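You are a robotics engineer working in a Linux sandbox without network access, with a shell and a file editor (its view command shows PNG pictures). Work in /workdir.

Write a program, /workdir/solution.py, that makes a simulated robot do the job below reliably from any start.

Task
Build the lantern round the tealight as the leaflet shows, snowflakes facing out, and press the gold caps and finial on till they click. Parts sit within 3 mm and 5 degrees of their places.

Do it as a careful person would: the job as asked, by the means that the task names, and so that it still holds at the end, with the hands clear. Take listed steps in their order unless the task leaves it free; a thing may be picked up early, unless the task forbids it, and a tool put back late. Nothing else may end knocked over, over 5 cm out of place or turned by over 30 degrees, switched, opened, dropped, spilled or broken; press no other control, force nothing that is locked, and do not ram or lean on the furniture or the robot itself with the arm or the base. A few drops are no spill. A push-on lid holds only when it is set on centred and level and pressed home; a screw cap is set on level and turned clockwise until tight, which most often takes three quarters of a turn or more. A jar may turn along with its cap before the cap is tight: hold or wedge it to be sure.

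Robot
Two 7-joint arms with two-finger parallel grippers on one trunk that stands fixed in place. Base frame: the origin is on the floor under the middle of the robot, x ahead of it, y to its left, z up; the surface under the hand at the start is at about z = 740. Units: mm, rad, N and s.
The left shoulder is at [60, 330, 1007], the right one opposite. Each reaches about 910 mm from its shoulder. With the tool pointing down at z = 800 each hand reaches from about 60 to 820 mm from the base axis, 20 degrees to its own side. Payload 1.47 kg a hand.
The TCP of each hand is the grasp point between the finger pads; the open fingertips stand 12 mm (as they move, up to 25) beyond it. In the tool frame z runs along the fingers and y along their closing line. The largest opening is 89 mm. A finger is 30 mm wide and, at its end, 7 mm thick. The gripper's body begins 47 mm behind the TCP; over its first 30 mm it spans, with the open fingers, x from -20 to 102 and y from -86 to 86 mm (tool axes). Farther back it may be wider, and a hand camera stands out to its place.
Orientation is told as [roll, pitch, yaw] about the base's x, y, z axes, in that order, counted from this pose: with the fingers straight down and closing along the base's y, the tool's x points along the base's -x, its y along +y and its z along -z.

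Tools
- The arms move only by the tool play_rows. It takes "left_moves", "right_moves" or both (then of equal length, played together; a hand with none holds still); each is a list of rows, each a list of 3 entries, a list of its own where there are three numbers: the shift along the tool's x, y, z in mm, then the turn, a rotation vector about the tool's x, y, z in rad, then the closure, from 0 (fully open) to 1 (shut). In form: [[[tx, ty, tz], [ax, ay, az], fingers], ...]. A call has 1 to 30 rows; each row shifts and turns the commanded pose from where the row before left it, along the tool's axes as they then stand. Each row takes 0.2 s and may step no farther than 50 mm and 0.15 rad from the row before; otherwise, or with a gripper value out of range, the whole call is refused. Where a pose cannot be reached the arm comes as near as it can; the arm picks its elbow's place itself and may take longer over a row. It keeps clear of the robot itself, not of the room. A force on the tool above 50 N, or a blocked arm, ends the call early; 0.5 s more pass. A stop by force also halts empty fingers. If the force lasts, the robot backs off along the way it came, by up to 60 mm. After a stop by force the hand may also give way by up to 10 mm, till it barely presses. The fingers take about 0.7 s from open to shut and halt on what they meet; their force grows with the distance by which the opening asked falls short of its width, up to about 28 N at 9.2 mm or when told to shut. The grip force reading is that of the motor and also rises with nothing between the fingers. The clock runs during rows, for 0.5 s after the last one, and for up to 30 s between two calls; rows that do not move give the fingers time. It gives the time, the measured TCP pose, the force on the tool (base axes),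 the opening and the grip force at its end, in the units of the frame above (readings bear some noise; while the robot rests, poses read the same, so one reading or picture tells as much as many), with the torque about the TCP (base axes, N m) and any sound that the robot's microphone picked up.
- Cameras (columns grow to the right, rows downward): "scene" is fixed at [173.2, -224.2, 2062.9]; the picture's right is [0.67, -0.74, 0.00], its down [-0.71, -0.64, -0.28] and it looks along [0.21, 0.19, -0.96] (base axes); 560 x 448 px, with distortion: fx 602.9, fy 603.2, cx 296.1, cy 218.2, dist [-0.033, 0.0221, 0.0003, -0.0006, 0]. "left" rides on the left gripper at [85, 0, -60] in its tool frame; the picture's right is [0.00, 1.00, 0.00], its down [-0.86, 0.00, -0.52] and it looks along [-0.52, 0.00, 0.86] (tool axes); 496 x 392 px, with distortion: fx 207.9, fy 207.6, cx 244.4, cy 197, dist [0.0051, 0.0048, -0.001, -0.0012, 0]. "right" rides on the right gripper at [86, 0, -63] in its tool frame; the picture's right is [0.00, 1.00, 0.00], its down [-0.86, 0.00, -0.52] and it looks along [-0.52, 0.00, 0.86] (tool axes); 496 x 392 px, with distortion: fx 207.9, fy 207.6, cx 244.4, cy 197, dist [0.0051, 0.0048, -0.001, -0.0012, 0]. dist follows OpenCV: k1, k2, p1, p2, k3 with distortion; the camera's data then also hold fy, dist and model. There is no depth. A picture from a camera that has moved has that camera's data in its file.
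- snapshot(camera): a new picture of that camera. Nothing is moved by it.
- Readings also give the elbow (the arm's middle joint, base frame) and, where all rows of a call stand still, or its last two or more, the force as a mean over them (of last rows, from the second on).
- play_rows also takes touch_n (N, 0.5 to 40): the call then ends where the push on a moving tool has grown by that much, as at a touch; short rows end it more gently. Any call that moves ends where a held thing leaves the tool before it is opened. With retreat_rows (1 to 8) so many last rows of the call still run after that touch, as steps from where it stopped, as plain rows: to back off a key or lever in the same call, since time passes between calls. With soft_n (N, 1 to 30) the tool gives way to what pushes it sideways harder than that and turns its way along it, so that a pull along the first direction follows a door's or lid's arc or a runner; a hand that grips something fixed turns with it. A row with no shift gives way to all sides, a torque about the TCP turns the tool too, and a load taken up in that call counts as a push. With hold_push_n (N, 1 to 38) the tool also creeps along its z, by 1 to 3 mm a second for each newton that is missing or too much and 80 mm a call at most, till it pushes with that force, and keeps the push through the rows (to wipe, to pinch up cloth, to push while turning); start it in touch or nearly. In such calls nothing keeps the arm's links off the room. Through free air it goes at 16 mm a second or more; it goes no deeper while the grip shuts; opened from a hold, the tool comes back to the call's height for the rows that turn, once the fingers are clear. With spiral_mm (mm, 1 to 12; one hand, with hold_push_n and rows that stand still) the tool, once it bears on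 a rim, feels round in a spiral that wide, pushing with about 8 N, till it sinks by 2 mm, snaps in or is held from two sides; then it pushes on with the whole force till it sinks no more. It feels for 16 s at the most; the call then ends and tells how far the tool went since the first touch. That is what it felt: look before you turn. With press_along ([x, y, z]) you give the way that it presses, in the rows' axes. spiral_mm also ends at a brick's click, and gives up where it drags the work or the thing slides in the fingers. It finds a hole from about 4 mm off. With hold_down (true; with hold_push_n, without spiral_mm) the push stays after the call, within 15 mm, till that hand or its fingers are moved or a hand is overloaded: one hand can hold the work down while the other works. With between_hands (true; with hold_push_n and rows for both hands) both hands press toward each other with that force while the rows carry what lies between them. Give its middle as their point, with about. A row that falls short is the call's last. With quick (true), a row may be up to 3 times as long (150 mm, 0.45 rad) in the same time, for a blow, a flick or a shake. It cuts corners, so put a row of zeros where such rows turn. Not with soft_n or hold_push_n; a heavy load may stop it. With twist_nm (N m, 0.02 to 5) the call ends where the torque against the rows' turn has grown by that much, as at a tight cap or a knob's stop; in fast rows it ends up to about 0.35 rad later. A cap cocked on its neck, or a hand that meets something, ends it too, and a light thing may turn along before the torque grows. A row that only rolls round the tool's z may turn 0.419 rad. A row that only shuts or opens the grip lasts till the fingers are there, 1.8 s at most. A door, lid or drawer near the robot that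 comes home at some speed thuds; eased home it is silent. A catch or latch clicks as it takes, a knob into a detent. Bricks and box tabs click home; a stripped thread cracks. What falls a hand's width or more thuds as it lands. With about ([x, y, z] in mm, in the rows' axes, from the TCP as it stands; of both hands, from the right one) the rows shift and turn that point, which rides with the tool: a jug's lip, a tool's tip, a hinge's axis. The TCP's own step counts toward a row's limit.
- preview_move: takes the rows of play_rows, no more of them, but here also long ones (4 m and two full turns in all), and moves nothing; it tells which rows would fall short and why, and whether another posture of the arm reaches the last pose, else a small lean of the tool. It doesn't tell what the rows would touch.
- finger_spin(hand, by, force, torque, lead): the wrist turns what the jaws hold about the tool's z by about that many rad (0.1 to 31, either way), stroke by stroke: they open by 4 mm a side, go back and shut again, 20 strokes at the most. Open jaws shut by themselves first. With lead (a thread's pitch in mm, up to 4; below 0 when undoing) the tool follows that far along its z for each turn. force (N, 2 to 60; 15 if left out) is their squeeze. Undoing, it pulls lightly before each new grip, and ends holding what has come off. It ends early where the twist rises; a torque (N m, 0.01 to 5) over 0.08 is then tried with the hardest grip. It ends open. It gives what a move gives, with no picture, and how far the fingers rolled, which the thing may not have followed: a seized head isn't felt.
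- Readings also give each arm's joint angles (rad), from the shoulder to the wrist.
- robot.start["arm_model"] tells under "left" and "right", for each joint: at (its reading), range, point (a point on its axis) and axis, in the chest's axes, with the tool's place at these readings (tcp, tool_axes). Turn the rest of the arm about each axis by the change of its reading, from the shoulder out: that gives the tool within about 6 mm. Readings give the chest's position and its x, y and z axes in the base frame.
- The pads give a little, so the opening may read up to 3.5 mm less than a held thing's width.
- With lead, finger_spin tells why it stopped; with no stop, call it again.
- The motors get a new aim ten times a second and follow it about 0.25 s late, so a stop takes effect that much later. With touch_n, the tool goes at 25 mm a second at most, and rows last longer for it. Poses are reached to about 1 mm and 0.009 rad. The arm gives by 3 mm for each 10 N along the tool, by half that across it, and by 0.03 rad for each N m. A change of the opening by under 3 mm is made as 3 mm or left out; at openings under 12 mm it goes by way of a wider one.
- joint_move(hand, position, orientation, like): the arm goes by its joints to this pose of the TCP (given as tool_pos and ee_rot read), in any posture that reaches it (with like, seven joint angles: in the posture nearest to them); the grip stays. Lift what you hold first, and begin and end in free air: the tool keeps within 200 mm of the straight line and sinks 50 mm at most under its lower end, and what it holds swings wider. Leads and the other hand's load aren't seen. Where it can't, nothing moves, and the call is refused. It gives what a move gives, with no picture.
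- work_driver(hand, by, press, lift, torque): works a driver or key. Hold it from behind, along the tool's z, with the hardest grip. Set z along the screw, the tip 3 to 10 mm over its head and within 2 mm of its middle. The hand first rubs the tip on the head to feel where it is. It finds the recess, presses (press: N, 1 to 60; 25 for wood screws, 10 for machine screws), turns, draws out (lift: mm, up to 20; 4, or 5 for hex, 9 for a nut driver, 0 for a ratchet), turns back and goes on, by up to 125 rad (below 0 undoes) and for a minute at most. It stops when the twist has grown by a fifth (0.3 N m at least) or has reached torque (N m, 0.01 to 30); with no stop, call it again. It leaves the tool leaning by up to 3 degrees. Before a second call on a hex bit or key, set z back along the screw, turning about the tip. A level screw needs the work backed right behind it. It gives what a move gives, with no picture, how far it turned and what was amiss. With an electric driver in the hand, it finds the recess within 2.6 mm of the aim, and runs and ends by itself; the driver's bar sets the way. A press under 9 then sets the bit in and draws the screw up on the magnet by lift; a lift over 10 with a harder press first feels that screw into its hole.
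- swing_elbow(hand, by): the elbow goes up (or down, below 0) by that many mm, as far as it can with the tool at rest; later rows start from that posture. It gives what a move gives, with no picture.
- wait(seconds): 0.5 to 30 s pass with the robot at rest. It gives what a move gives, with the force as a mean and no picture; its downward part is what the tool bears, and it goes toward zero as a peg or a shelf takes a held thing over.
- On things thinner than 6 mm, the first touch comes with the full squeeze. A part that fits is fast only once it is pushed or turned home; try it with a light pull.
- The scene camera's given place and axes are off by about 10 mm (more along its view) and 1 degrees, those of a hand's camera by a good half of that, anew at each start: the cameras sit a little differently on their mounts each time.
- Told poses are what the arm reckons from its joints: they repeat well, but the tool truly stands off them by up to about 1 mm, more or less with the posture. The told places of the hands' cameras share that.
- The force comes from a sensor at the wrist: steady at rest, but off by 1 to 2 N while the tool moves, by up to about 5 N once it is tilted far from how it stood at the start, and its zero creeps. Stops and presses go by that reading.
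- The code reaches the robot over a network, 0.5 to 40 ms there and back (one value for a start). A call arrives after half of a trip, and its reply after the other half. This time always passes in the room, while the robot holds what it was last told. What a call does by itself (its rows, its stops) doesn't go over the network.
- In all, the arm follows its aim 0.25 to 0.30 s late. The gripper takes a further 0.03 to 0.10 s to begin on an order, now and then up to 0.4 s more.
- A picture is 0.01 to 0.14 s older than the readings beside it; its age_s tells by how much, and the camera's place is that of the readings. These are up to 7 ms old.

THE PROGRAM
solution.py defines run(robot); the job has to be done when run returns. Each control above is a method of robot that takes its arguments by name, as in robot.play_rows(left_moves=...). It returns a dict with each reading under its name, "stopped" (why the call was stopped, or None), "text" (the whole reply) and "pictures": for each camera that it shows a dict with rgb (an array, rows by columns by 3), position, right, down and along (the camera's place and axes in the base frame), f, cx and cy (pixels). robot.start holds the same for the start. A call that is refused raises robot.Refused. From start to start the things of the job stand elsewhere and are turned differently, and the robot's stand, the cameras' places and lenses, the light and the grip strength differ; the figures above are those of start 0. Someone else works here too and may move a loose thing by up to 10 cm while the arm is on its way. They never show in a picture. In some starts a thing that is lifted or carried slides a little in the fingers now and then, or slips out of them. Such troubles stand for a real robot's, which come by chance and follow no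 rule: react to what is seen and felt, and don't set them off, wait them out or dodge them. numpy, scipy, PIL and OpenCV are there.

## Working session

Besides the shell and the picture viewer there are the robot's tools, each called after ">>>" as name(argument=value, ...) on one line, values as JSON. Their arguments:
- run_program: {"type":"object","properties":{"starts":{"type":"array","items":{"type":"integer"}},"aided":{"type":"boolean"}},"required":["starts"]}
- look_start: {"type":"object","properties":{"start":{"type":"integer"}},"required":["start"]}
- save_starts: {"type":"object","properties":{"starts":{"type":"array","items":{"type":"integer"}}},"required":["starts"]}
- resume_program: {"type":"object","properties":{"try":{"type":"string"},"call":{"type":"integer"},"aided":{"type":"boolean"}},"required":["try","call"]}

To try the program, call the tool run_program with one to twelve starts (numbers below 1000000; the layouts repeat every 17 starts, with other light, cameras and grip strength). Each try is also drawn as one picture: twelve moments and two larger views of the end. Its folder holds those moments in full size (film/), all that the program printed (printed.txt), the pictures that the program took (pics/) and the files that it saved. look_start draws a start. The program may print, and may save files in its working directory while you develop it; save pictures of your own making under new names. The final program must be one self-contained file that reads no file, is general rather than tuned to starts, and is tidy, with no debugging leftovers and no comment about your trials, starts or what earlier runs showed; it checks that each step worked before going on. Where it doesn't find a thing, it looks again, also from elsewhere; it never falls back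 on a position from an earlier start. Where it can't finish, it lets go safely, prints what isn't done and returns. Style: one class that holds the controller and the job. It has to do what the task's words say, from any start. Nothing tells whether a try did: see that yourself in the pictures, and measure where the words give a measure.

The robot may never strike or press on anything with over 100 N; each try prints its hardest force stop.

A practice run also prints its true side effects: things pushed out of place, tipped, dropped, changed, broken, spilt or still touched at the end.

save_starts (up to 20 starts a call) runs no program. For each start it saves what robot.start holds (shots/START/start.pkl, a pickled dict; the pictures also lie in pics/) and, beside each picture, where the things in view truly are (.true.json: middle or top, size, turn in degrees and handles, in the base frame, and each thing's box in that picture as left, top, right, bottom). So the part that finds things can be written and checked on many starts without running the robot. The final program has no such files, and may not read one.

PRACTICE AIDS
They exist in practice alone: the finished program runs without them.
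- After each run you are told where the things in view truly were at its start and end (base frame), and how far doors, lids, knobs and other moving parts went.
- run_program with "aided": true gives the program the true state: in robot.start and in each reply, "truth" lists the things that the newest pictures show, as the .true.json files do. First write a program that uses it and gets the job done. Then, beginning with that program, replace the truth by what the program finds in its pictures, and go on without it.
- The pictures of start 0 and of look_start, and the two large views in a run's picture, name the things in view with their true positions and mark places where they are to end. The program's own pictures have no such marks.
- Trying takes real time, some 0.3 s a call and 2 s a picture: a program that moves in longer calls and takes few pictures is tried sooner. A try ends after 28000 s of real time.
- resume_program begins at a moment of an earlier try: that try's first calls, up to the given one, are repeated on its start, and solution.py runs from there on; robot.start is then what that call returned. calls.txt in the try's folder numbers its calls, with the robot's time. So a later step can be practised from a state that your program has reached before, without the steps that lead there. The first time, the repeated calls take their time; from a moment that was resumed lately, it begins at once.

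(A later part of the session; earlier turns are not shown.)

```bash
cd /workdir && cat src/50_vision.py src/60_control.py
```

```text
# ---------------------------------------------------------------- fitting shapes to pictures

def link(value, shift=0.0, turn=0.0):
    """A pose in a chain, which a fit may change by about that much along and about its axes."""
    sigma = np.r_[np.ones(3) * shift, np.ones(3) * turn]
    return Record(pose=value, prior=value, sigma=sigma, spread=sigma)


def chained(chain):
    result = EYE
    for part in chain:
        result = result @ part.pose
    return result


def project(view, points):
    """Pixels of points given in the camera's frame."""
    x, y = (points[..., i] / np.maximum(points[..., 2], 1.0) for i in (0, 1))
    k1, k2, p1, p2, k3 = view.distortion
    r2 = np.minimum(x * x + y * y, 4.0)
    gain = 1 + r2 * (k1 + r2 * (k2 + r2 * k3))
    bent = (x * gain + 2 * p1 * x * y + p2 * (r2 + 2 * x * x),
            y * gain + 2 * p2 * x * y + p1 * (r2 + 2 * y * y))
    return np.stack(bent, -1) * view.focal + view.centre


def in_picture(view, pixels, rim=4):
    return ((pixels > rim) & (pixels < np.array(view.image.shape[1::-1]) - 1 - rim)).all(-1)


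def sample(image, pixels):
    """An image's values at pixels, which come as rows by columns by two."""
    return cv2.remap(image, pixels.astype(np.float32), None, cv2.INTER_CUBIC,
                     borderMode=cv2.BORDER_REPLICATE)


def outline(view, shape, placed, covers):
    """The edge points of a shape that the view shows; covers are boxes in the camera's frame."""
    eye = inv(placed)[:3, 3]
    facing = (shape.normals * (eye - shape.points)[:, None]).sum(-1) > 0
    shown = np.flatnonzero((facing[:, 0] != facing[:, 1]) | (facing.all(1) & shape.crease))
    for planes in shape.planes:
        shown = shown[~blocked(shape.points[shown], eye, planes[None])]
    points = apply(placed, shape.points[shown])
    keep = (points[:, 2] > 20) & in_picture(view, project(view, points))
    return shown[keep & ~blocked(points, np.zeros(3), box_planes(covers))]


def nearest_edges(view, pixels, normals, reach):
    """For each pixel, the offset along its normal to a clear edge, and that edge's contrast."""
    steps = np.arange(-reach - 2, reach + 2.01, 0.5)
    line = pixels[:, None] + steps[:, None] * normals[:, None]
    tangent = (normals[:, ::-1] * (1, -1))[:, None]
    profile = sum(sample(view.image, line + k * tangent) for k in (-1, 0, 1)).clip(0) / 3
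    slopes = gaussian_filter1d(profile, 1.2, axis=1, order=1, mode="nearest")
    level = gaussian_filter1d(profile, 2.5, axis=1, mode="nearest")
    slope = norm(slopes, axis=2)
    contrast = norm(slopes / (level + 0.004) ** 0.55, axis=2)[:, 1:-1]
    peak = ((slope[:, 1:-1] >= slope[:, :-2]) & (slope[:, 1:-1] > slope[:, 2:])
            & (abs(steps[1:-1]) <= reach))
    score = peak * contrast * np.exp(-0.5 * (steps[1:-1] / (0.8 * reach)) ** 2)
    rows, best = np.arange(len(pixels)), score.argmax(1)
    a, b, c = (slope[rows, best + k] for k in (0, 1, 2))
    offset = steps[best + 1] + 0.25 * (a - c) / np.minimum(a - 2 * b + c, -1e-9)
    return offset, (peak * contrast)[rows, best]


def edge_equations(sight, free, reach):
    """Edge offsets of one sight, their weights, and their slopes against the free links."""
    view, shape, placed = sight.view, sight.shape, chained(sight.chain)
    shown = outline(view, shape, placed, sight.covers)
    slopes = np.zeros((len(shown), len(free), 6))
    if not len(shown):
        return np.zeros(0), np.zeros(0), slopes
    points = apply(placed, shape.points[shown])
    pixels = project(view, points)
    ahead = project(view, points + 0.1 * shape.along[shown] @ placed[:3, :3].T)
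    normals = unit(ahead - pixels)[:, ::-1] * (1, -1)
    offset, contrast = nearest_edges(view, pixels, normals, reach)
    pull = np.stack([((project(view, points + 0.01 * axis) - pixels) * normals).sum(1) / 0.01
                     for axis in np.eye(3)], 1)
    frame = EYE
    for part in sight.chain:
        frame = frame @ part.pose
        if id(part) in free:
            local = pull @ frame[:3, :3]
            slopes[:, list(free).index(id(part))] = (
                np.c_[local, np.cross(apply(inv(frame), points), local)] * part.sigma)
    return offset, np.clip((contrast - 0.015) / 0.04, 0, 1), slopes


def fit(sights, reaches=(6, 4, 3, 2, 2)):
    """Moves the links of the sights' chains till the shapes' edges lie on the pictures' edges.

    Each sight is told its support: for each shown edge point, whether an edge is there.
    """
    free = {id(part): part for sight in sights for part in sight.chain if part.sigma.any()}
    for reach in reaches:
        equations = [edge_equations(sight, free, reach) for sight in sights]
        offset, weight, slopes = (np.concatenate(column) for column in zip(*equations))
        slopes = slopes.reshape(len(offset), 6 * len(free))
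        moved = np.array([inv(part.prior) @ part.pose for part in free.values()])
        sigma = np.array([part.sigma for part in free.values()])
        moved = (np.c_[moved[:, :3, 3], turn_of(moved)] / np.maximum(sigma, 1e-9)) * (sigma > 0)
        step = np.zeros(slopes.shape[1])
        for scale in reach / np.array([1.5, 2.5, 4, 5, 5]):
            robust = weight / (1 + ((offset - slopes @ step) / scale) ** 2) ** 2 / 0.6 ** 2
            normal = slopes.T @ (slopes * robust[:, None]) + np.eye(len(step))
            step = np.linalg.solve(normal, slopes.T @ (robust * offset) - moved.ravel())
        for part, change in zip(free.values(), step.reshape(-1, 6) * sigma):
            part.pose = part.pose @ pose(change[:3], change[3:])
    for part, spread in zip(free.values(), np.sqrt(np.diag(inv(normal))).reshape(-1, 6) * sigma):
        part.spread = spread
    for sight, (offset, weight, slopes) in zip(sights, equations):
        miss = offset - slopes.reshape(len(offset), len(step)) @ step
        sight.support = (weight > 0) & (abs(miss) < 0.8)


def world_chain(view, play=0.5):
    """The links from a view's camera to the base frame; the told pose may be a little off."""
    return [view.hand.camera, link(EYE, play, play / 250), link(inv(view.tool))]


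def support(sights):
    """The share of the shown edge points at which the pictures have an edge."""
    found = np.concatenate([sight.support for sight in sights])
    return found.sum() / (len(found) + 4)


# ---------------------------------------------------------------- colours

def table_colour(views):
    """The colour of the bright, plain table top in these views."""
    pixels = np.concatenate([view.image[:230:3, ::3].reshape(-1, 3) for view in views])
    logs = np.log(pixels + 1e-3)
    level = logs.mean(1)
    plain = abs(logs - level[:, None]).max(1) < 0.3
    return np.median(pixels[plain & (level > np.percentile(level, 60))], 0)


def colours_of(view):
    """A colour class for each pixel; those behind the robot are hidden."""
    if view.colours is None:
        red, green, blue = cv2.split(cv2.GaussianBlur(view.image, (0, 0), 0.7) / view.hand.white + 0.004)
        warm, cold = np.log(red / green), np.log(blue / green)
        plain = (abs(warm) < 0.2) & (abs(cold) < 0.2)
        classes = np.select(
            [plain & (green > 0.58), plain, (warm < -0.25) & (cold > 0.28), warm < -0.35,
             (warm > 0.05) & (cold < -0.85), (warm > 0.12) & (cold < -0.25)],
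            [LIGHT, GREY, BLUE, GREEN, GOLD, WOOD], OTHER).astype(np.uint8)
        rows, columns = np.mgrid[2:classes.shape[0]:4, 2:classes.shape[1]:4]
        rays = np.c_[(np.c_[columns.ravel(), rows.ravel()] - view.centre) / view.focal, np.ones(rows.size)]
        bodies = box_planes(chained(world_chain(view)) @ view.bodies)
        hidden = blocked(400 * rays, np.zeros(3), bodies).reshape(rows.shape).astype(np.uint8)
        hidden = cv2.resize(cv2.dilate(hidden, None), classes.shape[::-1], interpolation=cv2.INTER_NEAREST)
        view.colours = np.where(hidden, HIDDEN, classes).astype(np.uint8)
    return view.colours


def silhouette(view, boxes):
    """Which pixels of a view these boxes cover."""
    mask = np.zeros(view.image.shape[:2], np.uint8)
    steps = np.array(list(product(np.linspace(-1, 1, 9), repeat=3)))
    for block in chained(world_chain(view)) @ boxes:
        points = apply(block, steps)
        points = points[points[:, 2] > 10]
        if len(points):
            pixels = (points[:, :2] / points[:, 2:] * view.focal + view.centre).round()
            cv2.fillConvexPoly(mask, cv2.convexHull(np.int32(pixels)), 1)
    return mask > 0


def votes(views, points, doubt=0.5):
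    """For each colour class and each of a grid of points, the share of the views that see it there."""
    counts = np.zeros((8,) + points.shape[:2], np.float32)
    for view in views:
        seen = apply(chained(world_chain(view)), points)
        pixels = np.where(seen[..., 2:] > 20, project(view, seen), -9).astype(np.float32)
        classes = cv2.remap(colours_of(view), pixels, None, cv2.INTER_NEAREST, borderValue=HIDDEN)
        counts += classes == np.arange(8)[:, None, None]
    return counts / (counts[1:].sum(0) + doubt)


def flame(views, place):
    """How much of a flame the views show for a tealight in this pose."""
    return votes(views, apply(place, np.array([[(0, 0, 22), (0, 0, 26)]])))[[GOLD, WOOD]].sum(0).mean()


def overlap(sights, colours):
    """How well a part's silhouettes and the patches of its colours round them cover each other."""
    common = either = 0
    for sight in sights:
        pixels = project(sight.view, apply(chained(sight.chain), sight.shape.points)).clip(-999, 999)
        classes = colours_of(sight.view)
        inside, coloured = np.zeros(classes.shape, np.uint8), np.isin(np.arange(8), colours)[classes]
        cv2.fillConvexPoly(inside, cv2.convexHull(np.int32(pixels * 16)), 1, shift=4)
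        around = cv2.dilate(inside, None, iterations=6) > 0
        common += np.count_nonzero(inside & coloured)
        either += np.count_nonzero(around & (classes != HIDDEN) & ((inside > 0) | coloured))
        either += 0.1 * np.count_nonzero(inside & (classes == HIDDEN))
    return common / (either + 1)


def coverage(views, kind, chance):
    """A function that tells for poses of a part how much of it the views show in its colours, less the rest."""
    points, normals = surface(kind, 120, chance)
    points -= kind.middle
    worth = np.select([np.isin(np.arange(8), kind.colours), np.arange(8) == HIDDEN], [1, 0], -1.5).astype(np.float32)
    maps = [cv2.GaussianBlur(worth[colours_of(view)], (0, 0), 1.5) for view in views]

    def scores(poses):
        total = 0
        for view, values in zip(views, maps):
            placed = (chained(world_chain(view)) @ poses).astype(np.float32)
            turned = placed[:, :3, :3].swapaxes(1, 2)
            seen = points.astype(np.float32) @ turned + placed[:, None, :3, 3]
            facing = np.maximum(0, -(unit(placed[:, None, :3, 3]) @ placed[:, :3, :3] @ normals.T)[:, 0])
            pixels = (seen[..., :2] / np.maximum(seen[..., 2:], 1) * view.focal + view.centre).astype(np.float32)
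            total += (facing * cv2.remap(values, pixels, None, cv2.INTER_LINEAR)).mean(1)
        return 4 * total / len(views), (poses[:, 2, :3] @ points.T).min(1) + poses[:, 2, 3]

    return scores


class ColourMaps(dict):
    """Colour votes over a level rectangle, worked out for each height that is asked for."""

    def __init__(self, views, middle, half, doubt=0.5):
        self.views, self.doubt = views, doubt
        axes = [np.arange(m - h, m + h, CELL) for m, h in zip(middle, half)]
        self.grid = np.stack(np.meshgrid(*axes, [0.0], indexing="ij"), -1)[:, :, 0]

    def __missing__(self, height):
        self[height] = votes(self.views, self.grid + (0, 0, height), self.doubt)
        return self[height]

    def patches(self, mask):
        """Area, pose and half sizes of the rectangle round each patch of a mask."""
        found = []
        for contour in cv2.findContours(mask.astype(np.uint8), cv2.RETR_EXTERNAL, cv2.CHAIN_APPROX_NONE)[0]:
            middle, sizes, angle = cv2.minAreaRect(np.float32(self.grid[contour[:, 0, 1], contour[:, 0, 0], :2]))
            quarters = round(angle / 90)
            found.append((cv2.contourArea(contour) * CELL ** 2,
                          pose((*middle, 0)) @ yawed(np.radians(angle - 90 * quarters)),
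                          np.roll(sizes, quarters) / 2))
        return sorted(found, key=lambda patch: -patch[0])

    def strays(self, kind, ground, solid, chance):
        """Groups of poses, turned anyhow, in which a part best explains the colours outside the solid boxes."""
        floor, reach = ground(self.grid), abs(solid[:, :3, :3]).sum(2)
        near = (abs(self.grid[..., None, :2] - solid[:, :2, 3]) < reach[:, :2] + kind.radius).all(-1)
        ceiling = (near * (solid[:, 2, 3] + reach[:, 2])).max(-1) + 35
        places = np.concatenate([
            (self.grid + (0, 0, height))[(self[height][kind.colours].sum(0) > 0.5) & (floor < height) & (height < ceiling)]
            for height in floor.min() + np.arange(2, 200, 4)])
        places = places[~within(places, solid)]
        covered = coverage(self.views, kind, chance)

        def scores(poses):
            share, foot = covered(poses)
            return share - np.maximum(0, ground(poses[:, :3, 3]) - foot - 1) / 10

        if not len(places):
            return []
        poses = pose(chance.choice(places, 30000), Rotation.random(30000, random_state=chance).as_rotvec())
        poses = poses[scores(poses).argsort()[-150:]]
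        for spread in np.geomspace(1, 0.08, 18):
            steps = chance.normal(size=(2, len(poses), 20, 3)) * spread * (np.arange(20) > 0)[:, None]
            tried = poses[:, None] @ pose(steps[0] * kind.radius / 6, steps[1] / 4)
            best = scores(tried.reshape(-1, 4, 4)).reshape(-1, 20)
            poses, best = tried[np.arange(len(poses)), best.argmax(1)], best.max(1)
        found = []
        while len(found) < 5 and best.max() > 0.08:
            near = np.flatnonzero(norm(poses[:, :3, 3] - poses[best.argmax(), :3, 3], axis=1) < 25)
            found.append(poses[near[best[near].argsort()[:-9:-1]]] @ pose(-kind.middle))
            best[near] = 0
        return found

    def peaks(self, kind, rests, ground, count, spacing, allowed=True):
        """Where a part's probes agree best with the colours: the three best poses there, and a score."""
        scores = np.zeros((len(rests),) + self.grid.shape[:2], np.float32)
        for (score, rest), (colours, point, weight) in product(zip(scores, rests), kind.probes):
            x, y, z = apply(rest, point)
            layer = self[4 * round((ground + z) / 4)][colours].sum(0)
            score += weight * cv2.warpAffine(
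                layer, np.float32([[1, 0, -y / CELL], [0, 1, -x / CELL]]), layer.shape[::-1])
        scores = gaussian_filter(scores, (0, 1, 1))
        best, found = scores.max(0) * allowed, []
        while len(found) < count and best.max() > 0.1:
            at = np.unravel_index(best.argmax(), best.shape)
            likely = rests[scores[:, at[0], at[1]].argsort()[:-4:-1]]
            found.append((pose(self.grid[at] + (0, 0, ground)) @ likely, best[at]))
            best[norm(self.grid - self.grid[at], axis=2) < spacing] = 0
        return found


class LanternBuilder:
    """The controller and the job."""

    def __init__(self, robot):
        self.robot = robot
        self.state = robot.start
        self.hands = [self.make_hand(name) for name in ("left", "right")]
        self.parts = []
        self.base = None
        self.mat = None
        self.clutter = []
        self.last_seen = None
        self.clicks = 0
        self.failed_grasps = []
        self.pairs = {}
        self.chance = np.random.default_rng(0)
        self.holders = np.zeros((0, 4, 4))
        self.furnish([box((250, 1000), 700, (TABLE_HEIGHT, TABLE_HEIGHT + 160))])

    def furnish(self, boxes, height=TABLE_HEIGHT):
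        """Sets what the arms keep clear of: the table, the robot's stand, the room's sides and these boxes."""
        stand = [pose(hand.arm.points[0]) @ box(90, 90, (-400, -100)) for hand in self.hands]
        sides = [box(1300, (y, 2 * y), 2000) for y in both(ELBOW_ROOM)]
        self.furniture = np.array([box((150, 1300), 900, (height - 60, height))] + stand + sides + boxes)

    def make_hand(self, name):
        hand = Record(name=name, arm=make_arm(self.state["arm_model"][name], self.state),
                      part=None, hold=None, width=None)
        hand.rest = pose((290, 440 * np.sign(hand.arm.points[0, 1]), 1090)) @ yawed(np.pi) @ DOWN
        hand.parked = arm_boxes(hand.arm, postures(hand.arm, hand.rest[None])[0], hand_boxes(WIDEST))[0]
        hand.aim = self.tool(hand)
        hand.closure = max(0.0, 1 - self.reading(hand, "grip_width") / WIDEST)
        picture = self.state["pictures"][name]
        camera = pose(picture["position"])
        camera[:3, :3] = Rotation.from_matrix(
            np.transpose([picture[axis] for axis in ("right", "down", "along")])).as_matrix()
        hand.camera = link(inv(camera) @ hand.aim, 8.0, 0.015)
        return hand

    # ------------------------------------------------------------ readings and surroundings

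    def reading(self, hand, name):
        return np.array(self.state[f"{hand.name}_{name}"], float)

    def tool(self, hand):
        turn = Rotation.from_euler("xyz", self.reading(hand, "ee_rot")).as_rotvec()
        return pose(self.reading(hand, "tool_pos"), turn) @ DOWN

    def other(self, hand):
        return self.hands[hand is self.hands[0]]

    def carried(self, hand, load=True):
        """Boxes of a hand and of what it holds, in its tool frame."""
        boxes = hand_boxes(float(self.reading(hand, "grip_width")))
        return np.concatenate([boxes, hand.hold @ hand.part.kind.boxes]) if hand.part and load else boxes

    def body(self, hand, load=True):
        """Boxes of an arm as it stands."""
        joints = self.reading(hand, "joint angles")[None]
        return arm_boxes(hand.arm, joints, self.carried(hand, load))[0]

    def things(self, without=(), furniture=True):
        """Boxes of the furniture and of the parts that no hand holds."""
        left_out = [id(part) for part in (*without, *(hand.part for hand in self.hands))]
        boxes = [part.pose @ part.kind.boxes for part in self.parts if id(part) not in left_out]
        return np.concatenate([self.furniture[:len(self.furniture) * furniture], self.holders] + boxes)

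    # ------------------------------------------------------------ moving

    def move(self, hand, path, stride=45.0, **guard):
        """Goes through poses along straight lines; tells whether nothing stopped it.

        Rows are relative, so the hand's aim is kept in step with what the readings tell.
        """
        poses = [hand.aim]
        for goal in path:
            distance, angle = apart(poses[-1], goal)
            poses += list(between(poses[-1], goal, int(max(distance / stride, angle / 0.145)) + 1))
        steps = inv(poses[:-1]) @ poses[1:]
        rows = [[step[:3, 3].tolist(), turn_of(step).tolist(), hand.closure] for step in steps]
        for at in range(0, len(rows), 30):
            self.state = self.robot.play_rows(**{f"{hand.name}_moves": rows[at:at + 30]}, **guard)
            self.clicks += "snap" in str(self.state.get("heard"))
            if self.state["stopped"]:
                hand.aim = self.tool(hand)
                if "as was asked" in self.state["stopped"]:
                    line = np.concatenate([between(a, b, 12) for a, b in zip(poses, poses[1:])])
                    hand.aim = line[apart(hand.aim, line)[0].argmin()]
                self.check_grip(hand)
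                return False
        hand.aim, miss = path[-1], inv(path[-1]) @ self.tool(hand)
        if norm(miss[:3, 3]) < 6 and norm(self.reading(hand, "wrist_force")) < 6:
            trust = min(0.9, 0.45 + norm(steps[:, :3, 3], axis=1).sum() / 200)
            hand.aim = hand.aim @ pose(trust * miss[:3, 3], trust * turn_of(miss))
        self.check_grip(hand)
        return True

    def check_grip(self, hand):
        """Raises Trouble if a part has left the fingers."""
        part = hand.part
        if part and self.reading(hand, "grip_width") < max(0.5 * hand.width, 0.7):
            self.lose(part)
            if self.set_fingers(hand, 0) > 0.7:
                self.last_seen = self.let_go(hand)
            raise Trouble(f"the {part.kind.name} slipped out of the fingers")

    def set_fingers(self, hand, opening):
        hand.closure = float(np.clip(1 - opening / WIDEST, 0, 1))
        self.move(hand, [hand.aim] * 2)
        return float(self.reading(hand, "grip_width"))

    def settle(self, hand, goal, point=np.zeros(3), within=0.45):
        """Aims at a pose again till a point of the tool reads where that pose has it."""
        for _ in range(4):
            error = apply(goal, point) - apply(self.tool(hand), point)
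            if norm(error * (1, 1, 0.4)) < within:
                break
            self.move(hand, [goal])

    def leg(self, hand, first, second, carried, fixed):
        """Tool poses along a straight line in joint space, if that keeps clear of things."""
        count = int(abs(second - first) @ (700, 600, 500, 600, 300, 350, 130) / 14) + 2
        joints = np.linspace(first, second, count)
        boxes = arm_boxes(hand.arm, joints, carried)
        gaps = clearance(boxes, fixed)
        tools = forward(hand.arm, joints)[0]
        distance, angle = apart(tools[:-1], tools[1:])
        way = np.r_[0, np.cumsum(np.maximum(distance, angle * 300))]
        needed = np.minimum(gaps[0] + 0.1 * way, gaps[-1] + 0.1 * (way[-1] - way)) - 1.0
        if (gaps < np.minimum(needed, 12)).any():
            return None
        marks = np.linspace(0, way[-1], int(way[-1] / 41) + 2)[1:]
        shares = np.interp(marks, way, np.linspace(0, 1, count))[:, None]
        return list(forward(hand.arm, first + shares * (second - first))[0])

    def way_out(self, hand, tool, carried, fixed):
        """Tool poses along a straight line from a narrow place toward free air."""
        steps, ways = np.arange(0, 150, 10), []
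        for line in (up(steps) @ tool, tool @ up(-steps)):
            gaps = clearance(line[:, None] @ carried, fixed, 13)
            passable = np.isfinite(postures(hand.arm, line)[1]) & (gaps > min(gaps[0] - 1, 3))
            last = np.where(np.cumprod(passable), gaps.round(), -np.inf).argmax()
            ways.append((-gaps[last].round(), last, list(line[:last + 1])))
        return min(ways, key=lambda way: way[:2])[2]

    def route(self, hand, goal):
        """Tool poses from here to the goal, with as much room as can be had for a part to slide in the fingers."""
        carried = self.carried(hand)
        for sag in (12, 6) if hand.part else ():
            with suppress(Trouble):
                lower = inv(goal) @ up(-sag) @ goal @ hand.hold @ hand.part.kind.boxes
                return self.find_way(hand, goal, np.concatenate([carried, lower]))
        return self.find_way(hand, goal, carried)

    def find_way(self, hand, goal, carried):
        """Tool poses from here to the goal, by way of higher and nearer ones where needed."""
        fixed = np.concatenate([self.things(), grown(self.body(self.other(hand)), 10)])
        shoulder = hand.arm.points[0]
        leaving, arriving = (self.way_out(hand, end, carried, fixed) for end in (hand.aim, goal))
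        stops = [leaving[-1], arriving[-1]]
        for end in stops[:2]:
            inward = unit((shoulder - end[:3, 3]) * (1, 1, 0))
            stops += [pose(inward * nearer + (0, 0, higher)) @ end for higher, nearer in
                      ((35, 0), (70, 0), (130, 0), (40, 25), (90, 40), (170, 70), (230, 140))]
            stops += [end @ up(-70), up(60) @ end @ up(-90)]
        stops += [pose((380, y * np.sign(shoulder[1]), 1100)) @ yawed(yaw) @ DOWN
                  for y in (100, 350) for yaw in (np.pi - 1.5, np.pi, np.pi + 1.5)]
        joints, strain = postures(hand.arm, np.array(stops))
        now = self.reading(hand, "joint angles")
        if not np.isfinite(strain[1]):
            raise Trouble(f"a pose is out of the {hand.name} arm's reach")
        if apart(forward(hand.arm, joints[:1])[0][0], stops[0])[0] > 1:
            joints[0] = now
        joints[0, 6] += 2 * np.pi * np.round((now[6] - joints[0, 6]) / (2 * np.pi))
        gaps = clearance(arm_boxes(hand.arm, joints, carried), fixed)
        joints = joints[(np.arange(len(stops)) < 2) | (np.isfinite(strain) & (gaps > 8))]
        lengths = norm((joints[:, None] - joints) * (6, 6, 4, 5, 3, 3, 2), axis=2) + 0.6
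        legs = {}
        while True:
            before = dijkstra(lengths, indices=0, return_predecessors=True)[1]
            if before[1] < 0:
                raise Trouble(f"no clear way for the {hand.name} arm")
            path, at = [], 1
            while at:
                pair = before[at], at
                if pair not in legs:
                    legs[pair] = self.leg(hand, joints[pair[0]], joints[at], carried, fixed)
                if legs[pair] is None:
                    lengths[pair] = np.inf
                    break
                path, at = legs[pair] + legs[pair][-1:] + path, pair[0]
            else:
                return leaving[1:] + path[:-1] + arriving[::-1]

    def travel(self, hand, goal):
        """Goes to a pose through free air."""
        for _ in range(3):
            self.raise_elbow(hand)
            try:
                path = self.route(hand, goal)
            except Trouble:
                if not self.park(self.other(hand)):
                    raise
                path = self.route(hand, goal)
            if not self.move(hand, path + [goal]):
                raise Trouble(f"the {hand.name} arm was stopped: {self.state['stopped']}")
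            distance, angle = apart(self.tool(hand), goal)
            if distance < 6 and angle < 0.04:
                return
            hand.aim = self.tool(hand)
        raise Trouble(f"the {hand.name} arm does not get to its pose")

    def raise_elbow(self, hand):
        """Brings the elbow back on top, as the planned postures have it."""
        joints = postures(hand.arm, hand.aim[None])[0]
        sunk = forward(hand.arm, joints)[1][0, 3, 2] - self.reading(hand, "elbow")[2]
        if sunk > 12 and clearance(self.body(hand)[None], self.things())[0] > 10:
            self.state = self.robot.swing_elbow(hand=hand.name, by=float(sunk) + 20)

    def park(self, hand):
        """Takes an empty hand out of the way, after the other if that hems it in; tells whether it had to move."""
        if hand.part or apart(hand.aim, hand.rest)[0] < 10:
            return False
        try:
            path = self.route(hand, hand.rest)
        except Trouble:
            other = self.other(hand)
            self.move(other, self.route(other, other.rest))
            path = self.route(hand, hand.rest)
        self.move(hand, path)
        return True

    def make_room(self, hand, tools):
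        """Parks the other hand if it is near where this one is going to work."""
        tools = np.concatenate([tools, tools @ up(-BACK)])
        boxes = arm_boxes(hand.arm, postures(hand.arm, tools)[0], self.carried(hand))
        if clearance(boxes, self.body(self.other(hand)), 40).min() < 35:
            self.park(self.other(hand))
```

```bash
cd /workdir && cat src/70_seeing.py src/75_finding.py
```

```text
    # ------------------------------------------------------------ seeing

    def look(self, hand):
        """Takes a picture with a hand's camera."""
        picture = self.robot.snapshot(camera=hand.name)["pictures"][hand.name]
        tool, opening = self.tool(hand), float(self.reading(hand, "grip_width"))
        near = np.concatenate([grown(finger_boxes(opening), 1.5), [box((-27, 35), 55, (-120, -46))]])
        return Record(
            image=(picture["rgb"] / np.float32(255)) ** np.float32(2.2), hand=hand, opening=opening,
            focal=np.array([picture["f"], picture.get("fy", picture["f"])]),
            centre=np.array([picture["cx"], picture["cy"]]), distortion=picture.get("dist", [0] * 5),
            bodies=np.concatenate([tool @ near, self.body(self.other(hand), load=False)]),
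            loads=[(each.part, self.tool(each) @ each.hold @ each.part.kind.boxes) for each in self.hands if each.part],
            tool=tool, colours=None)

    def sight(self, view, shape, chain, without=()):
        """A shape to be fitted in a view, with all that may hide it."""
        loads = [boxes for part, boxes in view.loads if id(part) not in map(id, without)]
        covers = np.concatenate([view.bodies, self.things(without, furniture=False)] + loads)
        return Record(view=view, shape=shape, chain=chain, covers=chained(world_chain(view)) @ covers)

    def viewpoints(self, hand, target, distances, pitches=(-0.3, 0.0, 0.25, 0.5)):
        """Tool poses from which a hand's camera faces a point, with their joints and costs."""
        turns = np.array([yawed(yaw) @ pose(turn=(roll, 0, 0)) @ pitched(pitch) @ DOWN
                          for yaw in np.arange(16) * np.pi / 8
                          for pitch in pitches for roll in (0, -0.35, 0.35)])
        aims = apply(inv(hand.camera.pose), np.outer(distances, (0, -0.2, 0.98)))
        tools = (pose(target) @ turns[:, None] @ pose(-aims)).reshape(-1, 4, 4)
        joints, strain = postures(hand.arm, tools)
        tools, joints, strain = (values[strain < 4] for values in (tools, joints, strain))
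        gaps = clearance(arm_boxes(hand.arm, joints, self.carried(hand)), self.things(), 30)
        return tools[gaps > 25], joints[gaps > 25], strain[gaps > 25]

    def survey(self, hand, shift=0):
        """Pictures of a hand's half of the table from high up."""
        side, views = np.sign(hand.arm.points[0, 1]), []
        self.park(self.other(hand))
        for x, y, turn in ((440, 90, -1), (600, 250, -1), (600, 150, 1), (450, 370, 1)):
            goal = pose((x - shift, (y + shift) * side, 1085)) @ yawed(-turn * side * np.pi / 2) @ DOWN
            with suppress(Trouble):
                self.travel(hand, goal)
                views.append(self.look(hand))
        return views

    def circle(self, hand, target, distances, count):
        """Pictures of a point with the hand turned as differently as its arm allows."""
        tools, joints, strain = self.viewpoints(hand, target, distances)
        if len(tools) < count:
            return []
        eyes = (tools @ inv(hand.camera.pose))[:, :3, 3]
        lines = beam(eyes, target + 28 * unit(eyes - target), 4)
        hidden = clearance(lines[:, None], self.things(furniture=False), 1) < 0
        cost = 0.15 * strain + norm(tools[:, :3, 3] - target, axis=1) / 400 + 0.7 * hidden
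        chosen = [cost.argmin()]
        while len(chosen) < count:
            novelty = np.min([apart(tools[i], tools)[1] for i in chosen], 0)
            chosen.append((cost - np.minimum(novelty, 1.3)).argmin())
        chosen.sort(key=lambda i: -joints[i, 6] * np.sign(self.reading(hand, "joint angles")[6]))
        self.make_room(hand, tools[chosen])
        views = []
        for i in chosen:
            with suppress(Trouble):
                self.travel(hand, tools[i])
                views.append(self.look(hand))
        return views

    def refine(self, part, views, shift, turn, reaches=(6, 4, 3, 2, 2)):
        """Fits a part that no hand holds to the views; returns the sights."""
        middle = pose(apply(part.pose, part.kind.middle))
        chain = [link(middle, shift, turn), link(inv(middle) @ part.pose)]
        sights = [self.sight(view, part.kind.shape, world_chain(view, 0.5 * (len(views) > 1)) + chain, [part])
                  for view in views]
        fit(sights, reaches)
        part.pose = chained(chain)
        return sights

    # ------------------------------------------------------------ finding things

    def on_mat(self, points, margin=0.0):
        return (abs(apply(inv(self.mat.pose), points)[..., :2]) < np.add(MAT_HALF, margin)).all(-1)

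    def ground(self, point):
        """The height of the mat or the table under a point."""
        return self.mat.pose[2, 3] + MAT_THICKNESS * self.on_mat(point)

    def nearest(self, views, point, count):
        """Those views that show a point from nearest by."""
        seen = [(apply(chained(world_chain(view)), point), view) for view in views]
        seen = [(norm(at), view) for at, view in seen if at[2] > 20 and in_picture(view, project(view, at), 20)]
        return [view for _, view in sorted(seen, key=lambda pair: pair[0])[:count]]

    def find_leaflet(self, views):
        """The box of the leaflet: in the leaning plane behind the mat where its colours agree best."""
        across, behind = np.arange(-450, 451, 5.0), np.arange(0, 150, 4.0)
        page = np.stack(np.meshgrid([0.0], across, np.arange(20, 300, 6.0), indexing="ij"), -1)[0]
        foot, lean = self.mat.pose @ pose((MAT_HALF[0], 0, 0)), pitched(LEAFLET_LEAN)
        colour = np.array([(votes(views, apply(foot @ pose((gap, 0, 0)) @ lean, page))[[GREEN, WOOD]] ** 3).sum((0, 2))
                           for gap in behind])
        planes = list(product(behind, np.arange(-0.25, 0.25, 0.01)))
        rows = np.array([np.round((gap - slope * across) / 4) for gap, slope in planes], int)
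        agreed = colour[rows.clip(0, len(behind) - 1), np.arange(len(across))]
        best = agreed.sum(1).argmax()
        middle = np.average(across, weights=agreed[best] ** 2 + 1e-6)
        gap, slope = planes[best]
        return foot @ pose((gap, 0, 0)) @ yawed(slope) @ lean @ box((-3, 150), (middle - 245, middle + 265), (0, 340))

    def map_room(self, views, height):
        """Finds the mat, the leaflet behind it and the cloth beside it; returns the colour maps."""
        maps = ColourMaps(views, (600, 0), (400, 640))
        patches = maps.patches(maps[height + MAT_THICKNESS][BLUE] > 0.5)
        if not patches or (abs(patches[0][2] - MAT_HALF) > 40).any():
            raise Trouble("the mat is not to be seen")
        self.mat = Record(kind=MAT, pose=up(height) @ patches[0][1])
        leaflet = self.find_leaflet(views)
        beside = ~self.on_mat(maps.grid, 25) & ~within(maps.grid + (0, 0, height + 20), grown(leaflet, 25)[None])
        cloths = [up(height) @ place @ box(*half, (0, 60), 10)
                  for area, place, half in maps.patches(beside & (maps[height + 20][GREEN] > 0.5)) if area > 2500]
        self.clutter = [leaflet] + cloths
        self.furnish(self.clutter, height)
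        return maps

    def candidates(self, kind, rests, maps, count, beyond=0):
        """Where on the mat, or that far beyond it, the colours hint at a part; the best first."""
        found, on_mat, table = [], self.on_mat(maps.grid), self.mat.pose[2, 3]
        around = self.on_mat(maps.grid, beyond) & ~within(maps.grid + (0, 0, table + 2), self.furniture)
        for height, allowed in ((MAT_THICKNESS, on_mat), (0, around & ~on_mat)):
            if allowed.any():
                found += maps.peaks(kind, yawed(turn_of(self.mat.pose)[2]) @ rests, table + height,
                                    count, 22, allowed)
        return sorted(found, key=lambda peak: -peak[1])[:count]

    def free(self, part):
        """Whether a part would be clear of all others."""
        others = [other.pose @ other.kind.boxes for other in self.parts if other is not part]
        gap = clearance((part.pose @ part.kind.boxes)[None], np.concatenate(others))[0]
        return gap > (8 if part.kind is PANEL else -5)

    def resting(self, part):
        """Whether a part would stay as it is: against another thing, or with its middle over its foot."""
        points, middle = apply(part.pose, part.kind.shape.points), apply(part.pose, part.kind.middle)
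        foot = np.float32(points[points[:, 2] < self.ground(points) + 4, :2])
        if len(foot) and cv2.pointPolygonTest(cv2.convexHull(foot), middle[:2].tolist(), True) > -5:
            return True
        props = [*self.things(furniture=False), *(self.clutter if len(foot) else ())]
        return clearance((part.pose @ part.kind.boxes)[None], np.array(props))[0] < 5

    def best_fit(self, kind, starts, views):
        """A part fitted to the views from each of these poses: the best one, and its support."""
        parts = [Record(kind=kind, pose=start, seat=None) for start in starts]
        shares = [support(self.refine(part, views, (4, 4, 0.4), (0.002, 0.002, 0.1), (4, 3, 2, 2, 2)))
                  for part in parts]
        return parts[np.argmax(shares)], max(shares)

    def look_closer(self, point, distances, count=3):
        """Pictures from round a point, by whichever hand gets there."""
        views = []
        for farther, hand in product((0, 50, 110), sorted(self.hands, key=lambda hand: norm(hand.arm.points[0] - point))):
            if len(views) < count:
                views += self.circle(hand, point, np.add(distances, farther), count)
        return views

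    def find(self, kind, maps, count, beyond):
        """Looks for that many parts of a kind, and adds those that it finds to the known ones."""
        found = []
        for starts, score in self.candidates(kind, kind.rests, maps, 2 * count + 1, beyond):
            views = self.nearest(maps.views, apply(starts[0], kind.middle), 10)
            if views and self.free(Record(kind=kind, pose=starts[0])):
                part, share = self.best_fit(kind, starts, views)
                found.append(Record(part=part, share=share, score=score + share, starts=starts))
        for guess in sorted(found, key=lambda guess: -guess.score):
            part, share = guess.part, guess.share
            if not count or guess.score < 0.8 or not self.free(part):
                continue
            if share < 0.6:
                part, share = self.best_fit(kind, [part.pose, *guess.starts], self.look_over(part, (210, 250)))
            self.parts += [part] * int(share > 0.55)
            self.log("found", kind.name, part.pose[:3, 3], float(guess.score), guess.share, share)
            count -= int(share > 0.55)

    def greenness(self, panel, views):
        """How much greener a panel looks from its y side than from the other."""
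        points, total = apply(panel.pose, PANEL.face), 0
        others = box_planes(self.things([panel], furniture=False))
        for view in views:
            eye = inv(chained(world_chain(view)))[:3, 3]
            shares = votes([view], points[None])[:, 0] @ ~blocked(points, eye, others) / len(points)
            facing = unit(eye - points.mean(0)) @ panel.pose[:3, 1]
            total += (shares[GREEN] - shares[GREY] - shares[LIGHT]) * np.sign(facing) * (abs(facing) > 0.15)
        return total

    def face_snowflakes(self, panel, views):
        """Turns a panel's pose so that its y points to the green side with the snowflakes."""
        green = self.greenness(panel, views)
        if abs(green) < 0.6:
            green += self.greenness(panel, self.look_closer(apply(panel.pose, PANEL.middle), (210, 250), 4))
        self.log("green", float(green))
        if green < 0:
            panel.pose = panel.pose @ yawed(np.pi)

    def identify(self, guesses, views, shift, turn, tint=2.0):
        """Of guesses of a kind and a pose, the one that fits the views best: its score and the part.

        Its colours count so many times as much as its edges.
        """
        def trial(kind, start, reaches):
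            part = Record(kind=kind, pose=start, seat=None)
            sights = self.refine(part, views, shift, turn, reaches)
            score = support(sights) + (tint and tint * min(overlap(sights, kind.colours), support(sights) + 0.4))
            sunk = self.ground(apply(part.pose, kind.middle)) - apply(part.pose, kind.shape.points)[:, 2].min()
            return score / (1 + 0.775 * tint) - max(0, sunk - 2) / 40, part, sights

        if not views:
            return 0, None
        trials = sorted((trial(kind, start, (6, 4, 3)) for kind, start in guesses), key=lambda t: -t[0])
        trials = sorted((trial(part.kind, part.pose, (3, 2, 2)) for _, part, _ in trials[:8]), key=lambda t: -t[0])
        self.log("identify", apply(trials[0][1].pose, trials[0][1].kind.middle), *[f"{p.kind.name[:3]}{np.degrees(np.arccos(p.pose[2,2].clip(-1,1))):.0f}/{np.degrees(np.arctan2(p.pose[1,2],p.pose[0,2])):.0f}:{s:.2f}" for s, p, _ in trials], sights=trials[0][2])
        return trials[0][:2]

    def look_over(self, part, distances, count=3):
        """Close pictures of what may be a part, taken so as to keep clear of it."""
        self.parts.append(part)
        views = self.look_closer(apply(part.pose, part.kind.middle), distances, count)
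        self.parts.pop()
        return views

    def identify_gold(self, place, views):
        """Which gold part rests near a place, and how: its score and the part."""
        maps = ColourMaps(views, place[:2], (22, 22))
        patches = maps.patches(maps[place[2] + 8][GOLD] > 0.7)
        spot = pose((*(patches[0][1][:2, 3] if patches else place[:2]), place[2]), turn_of(self.mat.pose))
        guesses = [(kind, spot @ rest) for kind in (CAP, FINIAL) for rest in kind.rests]
        return self.identify(guesses, views, (3, 3, 0.4), (0.02, 0.02, 0.25))

    def find_gold(self, maps):
        """Looks closely at the gold spots on the mat and round it till no cap or finial is missing."""
        views = []
        for starts, _ in self.candidates(CAP, EYE[None], maps, self.missing(CAP) + self.missing(FINIAL) + 3, 130):
            spot = Record(kind=CAP, pose=starts[0])
            if self.missing(CAP) + self.missing(FINIAL) > 0 and self.free(spot):
                place = spot.pose[:3, 3]
                close = [view for view in self.nearest(views, place, 3) if norm(view.tool[:3, 3] - place) < 120]
                if len(close) < 3:
                    close = self.look_over(spot, (160, 190))
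                    views += close
                score, part = self.identify_gold(place, close)
                if score > 0.62 and self.free(part):
                    self.parts.append(part)

    def best_stray(self, kind, views, middle, half):
        """The likeliest poses of a fallen part in a rectangle, each as a score and a part; the best first."""
        maps = ColourMaps(self.unexplained(views, kind), middle, half, doubt=1.5)
        found = [self.identify([(kind, start) for start in starts],
                               self.nearest(maps.views, apply(starts[0], kind.middle), 6), 4, 0.15, 1)
                 for starts in maps.strays(kind, self.ground, grown(self.things(), 1), self.chance)]
        return sorted((guess for guess in found if guess[0] > 0.4), key=lambda guess: -guess[0])

    def find_fallen(self, kind, views, area):
        """Looks for a part that has fallen, and may lie anyhow and on top of other things."""
        for _, part in self.best_stray(kind, views, *area)[:3]:
            middle = apply(part.pose, kind.middle)
            close = self.look_over(part, np.add((150, 190), 1.2 * kind.radius), 4) + self.nearest(views, middle, 2)
            guesses = [part] + [other for _, other in self.best_stray(kind, close, middle[:2], [kind.radius + 15] * 2)]
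            close = self.unexplained(close, kind)
            score, part = self.identify([(kind, guess.pose) for guess in guesses], close, 3, 0.15, 1)
            for jolt in (0, 3, 2, 0):
                turns = [EYE] * 20 if jolt else kind.lookalikes
                steps = self.chance.normal(size=(2, len(turns), 3)) * jolt
                turns = [EYE, *(pose(steps[0], steps[1] / kind.radius) @ turns)]
                starts = part.pose @ pose(kind.middle) @ turns @ pose(-kind.middle)
                score, part = self.identify([(kind, start) for start in starts], close, 3, 0.15, 1)
            if score > 0.62 and self.resting(part):
                part.pose = max(part.pose @ kind.symmetry, key=lambda alike: alike[2, 2].round(3))
                if kind is TEALIGHT:
                    part.pose = max(part.pose @ either_way_up(16, 1), key=lambda way: flame(close, way) + way[2, 2] / 3)
                self.parts.append(part)
                return

    def calibrate(self):
        """Finds the base, and from it how each camera truly sits on its hand; returns the views."""
        left, right = self.hands
        views = self.survey(right) + self.survey(left)
        for hand in self.hands:
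            hand.white = table_colour([view for view in views if view.hand is hand])
        found = self.candidates(BASE, BASE.rests, self.map_room(views, TABLE_HEIGHT), 1)
        if not found:
            raise Trouble("the base is not to be seen")
        self.base = Record(kind=BASE, pose=found[0][0][0], seat=EYE)
        self.parts = [self.base]
        self.furniture = np.concatenate([self.furniture, [self.mat.pose @ box(*MAT_HALF, (0, 108))]])
        close = [view for hand in (left, right)
                 for view in self.circle(hand, self.base.pose[:3, 3] + (0, 0, 16), (215, 250, 290), 7)]
        sights = self.refine(self.base, close, (15, 15, 3), (0.001, 0.001, 0.1), (16, 12, 8, 6, 4, 3, 2, 2))
        self.log("base", self.base.pose[:3, 3], len(close), support(sights))
        if len(close) < 10 or support(sights) < 0.6:
            raise Trouble("the base is not seen well enough")
        for hand in self.hands:
            hand.camera = link(hand.camera.pose)
        for view in views:
            view.colours = None
        return views + close

    def take_stock(self, views):
        """Finds the room and the parts, and notes the stands that the posts and panels leave behind."""
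        maps = self.map_room(views, self.base.pose[2, 3] - MAT_THICKNESS)
        self.refine(self.mat, views, (4, 4, 0.2), (0.0005, 0.0005, 0.02), (4, 3, 2, 2))
        self.furniture = np.concatenate([self.furniture, self.mat.pose @ MAT.boxes])
        maps = ColourMaps(views, *self.area())
        for kind, count, beyond in ((FRAME, 1, 130), (ROOF, 1, 130), (TEALIGHT, 1, 130), (POST, 4, 0), (PANEL, 4, 0)):
            self.find(kind, maps, count, beyond)
        self.holders = np.concatenate([self.holders] + [part.pose @ part.kind.stand for part in self.parts
                                                        if part.kind in (POST, PANEL, FRAME)])
        for panel in self.loose(PANEL):
            self.face_snowflakes(panel, views)
        self.find_gold(maps)
        for kind, _ in STEPS:
            self.search(kind)

    def loose(self, kind):
        return [part for part in self.parts if part.kind is kind and part.seat is None]

    def missing(self, kind):
        """How many parts of a kind are not known to be anywhere."""
        return max(0, len(SEATS[kind.name]) - sum(part.kind is kind for part in self.parts))

    def lose(self, part):
        """Forgets where a part is, but for where to start looking."""
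        for hand in self.hands:
            if hand.part is part:
                part.pose, hand.part = self.tool(hand) @ hand.hold, None
        self.parts = [other for other in self.parts if other is not part]
        self.last_seen = apply(part.pose, part.kind.middle)

    def unexplained(self, views, kind):
        """The views without the colours of the room, and of known things that look like this kind."""
        alike = [grown(part.pose @ part.kind.boxes, 1.5) for part in self.parts
                 if set(kind.colours) & set(part.kind.colours)]
        alike = np.concatenate(alike + [grown(self.holders, 2)] * (kind is FRAME) + [self.holders[:0]])
        result = []
        for view in views:
            colours, beyond = colours_of(view).copy(), ~silhouette(view, grown(self.mat.pose @ MAT.boxes, -2))
            broad = cv2.morphologyEx(np.uint8(beyond & (colours != LIGHT)), cv2.MORPH_OPEN, np.ones((25, 25))) > 0
            room = silhouette(view, np.array(self.clutter)) | np.isin(colours, (LIGHT, WOOD)) | broad & (colours == GREY)
            colours[(beyond & room | silhouette(view, alike)) & np.isin(colours, kind.colours)] = HIDDEN
            result.append(Record(**{**vars(view), "colours": colours}))
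        return result

    def at_seat(self, kind, seat, views, enough):
        """The part that the views show on a seat, or None."""
        goal, tint = self.base.pose @ seat, 2 * (kind in (CAP, FINIAL, TEALIGHT))
        (score, part), *raised = [self.identify([(kind, up(height) @ goal)], views, (0.5, 0.5, 1), 0.008, tint)
                                  for height in (0.5, 5, 10)]
        self.log("at seat", kind.name, float(score), part and (part.pose - goal)[:3, 3], [round(float(o), 2) for o, _ in raised])
        if score > max(enough, *(other - 0.1 for other, _ in raised)) and -2.6 < (part.pose - goal)[2, 3] < 3.2:
            return part
        return None

    def area(self, spot=None):
        """Middle and half sizes of the part of the table that lies round the mat, or round a spot."""
        low, high = self.mat.pose[:2, 3] - MAT_HALF - (50, 130), self.mat.pose[:2, 3] + MAT_HALF + 130
        if spot is not None:
            low, high = (np.clip(spot[:2].clip(low, high) + reach, low, high) for reach in (-150, 150))
        return (low + high) / 2, (high - low) / 2

    def search_views(self, kind, views, area):
        """Looks for missing parts of a kind in pictures: on their seats, at rest as they come, then fallen."""
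        for seat in SEATS[kind.name]:
            part = self.missing(kind) > 0 and not self.filled(kind, seat) and self.at_seat(kind, seat, views, 0.62)
            if part:
                if kind not in (CAP, FINIAL):
                    part.seat, part.pose = seat, self.base.pose @ seat
                self.parts.append(part)
        known = len(self.parts)
        if kind in (CAP, FINIAL):
            self.find_gold(ColourMaps(self.unexplained(views, kind), *area))
        elif self.missing(kind) > 0:
            plain = self.unexplained(views, kind) if kind in (POST, PANEL) else views
            self.find(kind, ColourMaps(plain, *area), self.missing(kind), 130 * (plain is views))
        if self.missing(kind) > 0:
            self.find_fallen(kind, views, area)
        for panel in self.parts[known:] * (kind is PANEL):
            self.face_snowflakes(panel, views)

    def search(self, kind):
        """Looks for missing parts of a kind: round where one was last, then all over the table."""
        spot, self.last_seen = self.last_seen, None
        if spot is not None:
            spot[2] = (spot[2] + 2 * self.ground(spot)) / 3
            self.search_views(kind, self.look_closer(spot, (270, 320), 4), self.area(spot))
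        for shift in (0,) if self.loose(kind) else (0, 40):
            if self.missing(kind):
                if shift and kind in (CAP, FINIAL):
                    self.parts = [part for part in self.parts if part.seat is not None or GOLD not in part.kind.colours]
                self.search_views(kind, [view for hand in self.hands for view in self.survey(hand, shift)], self.area())
```

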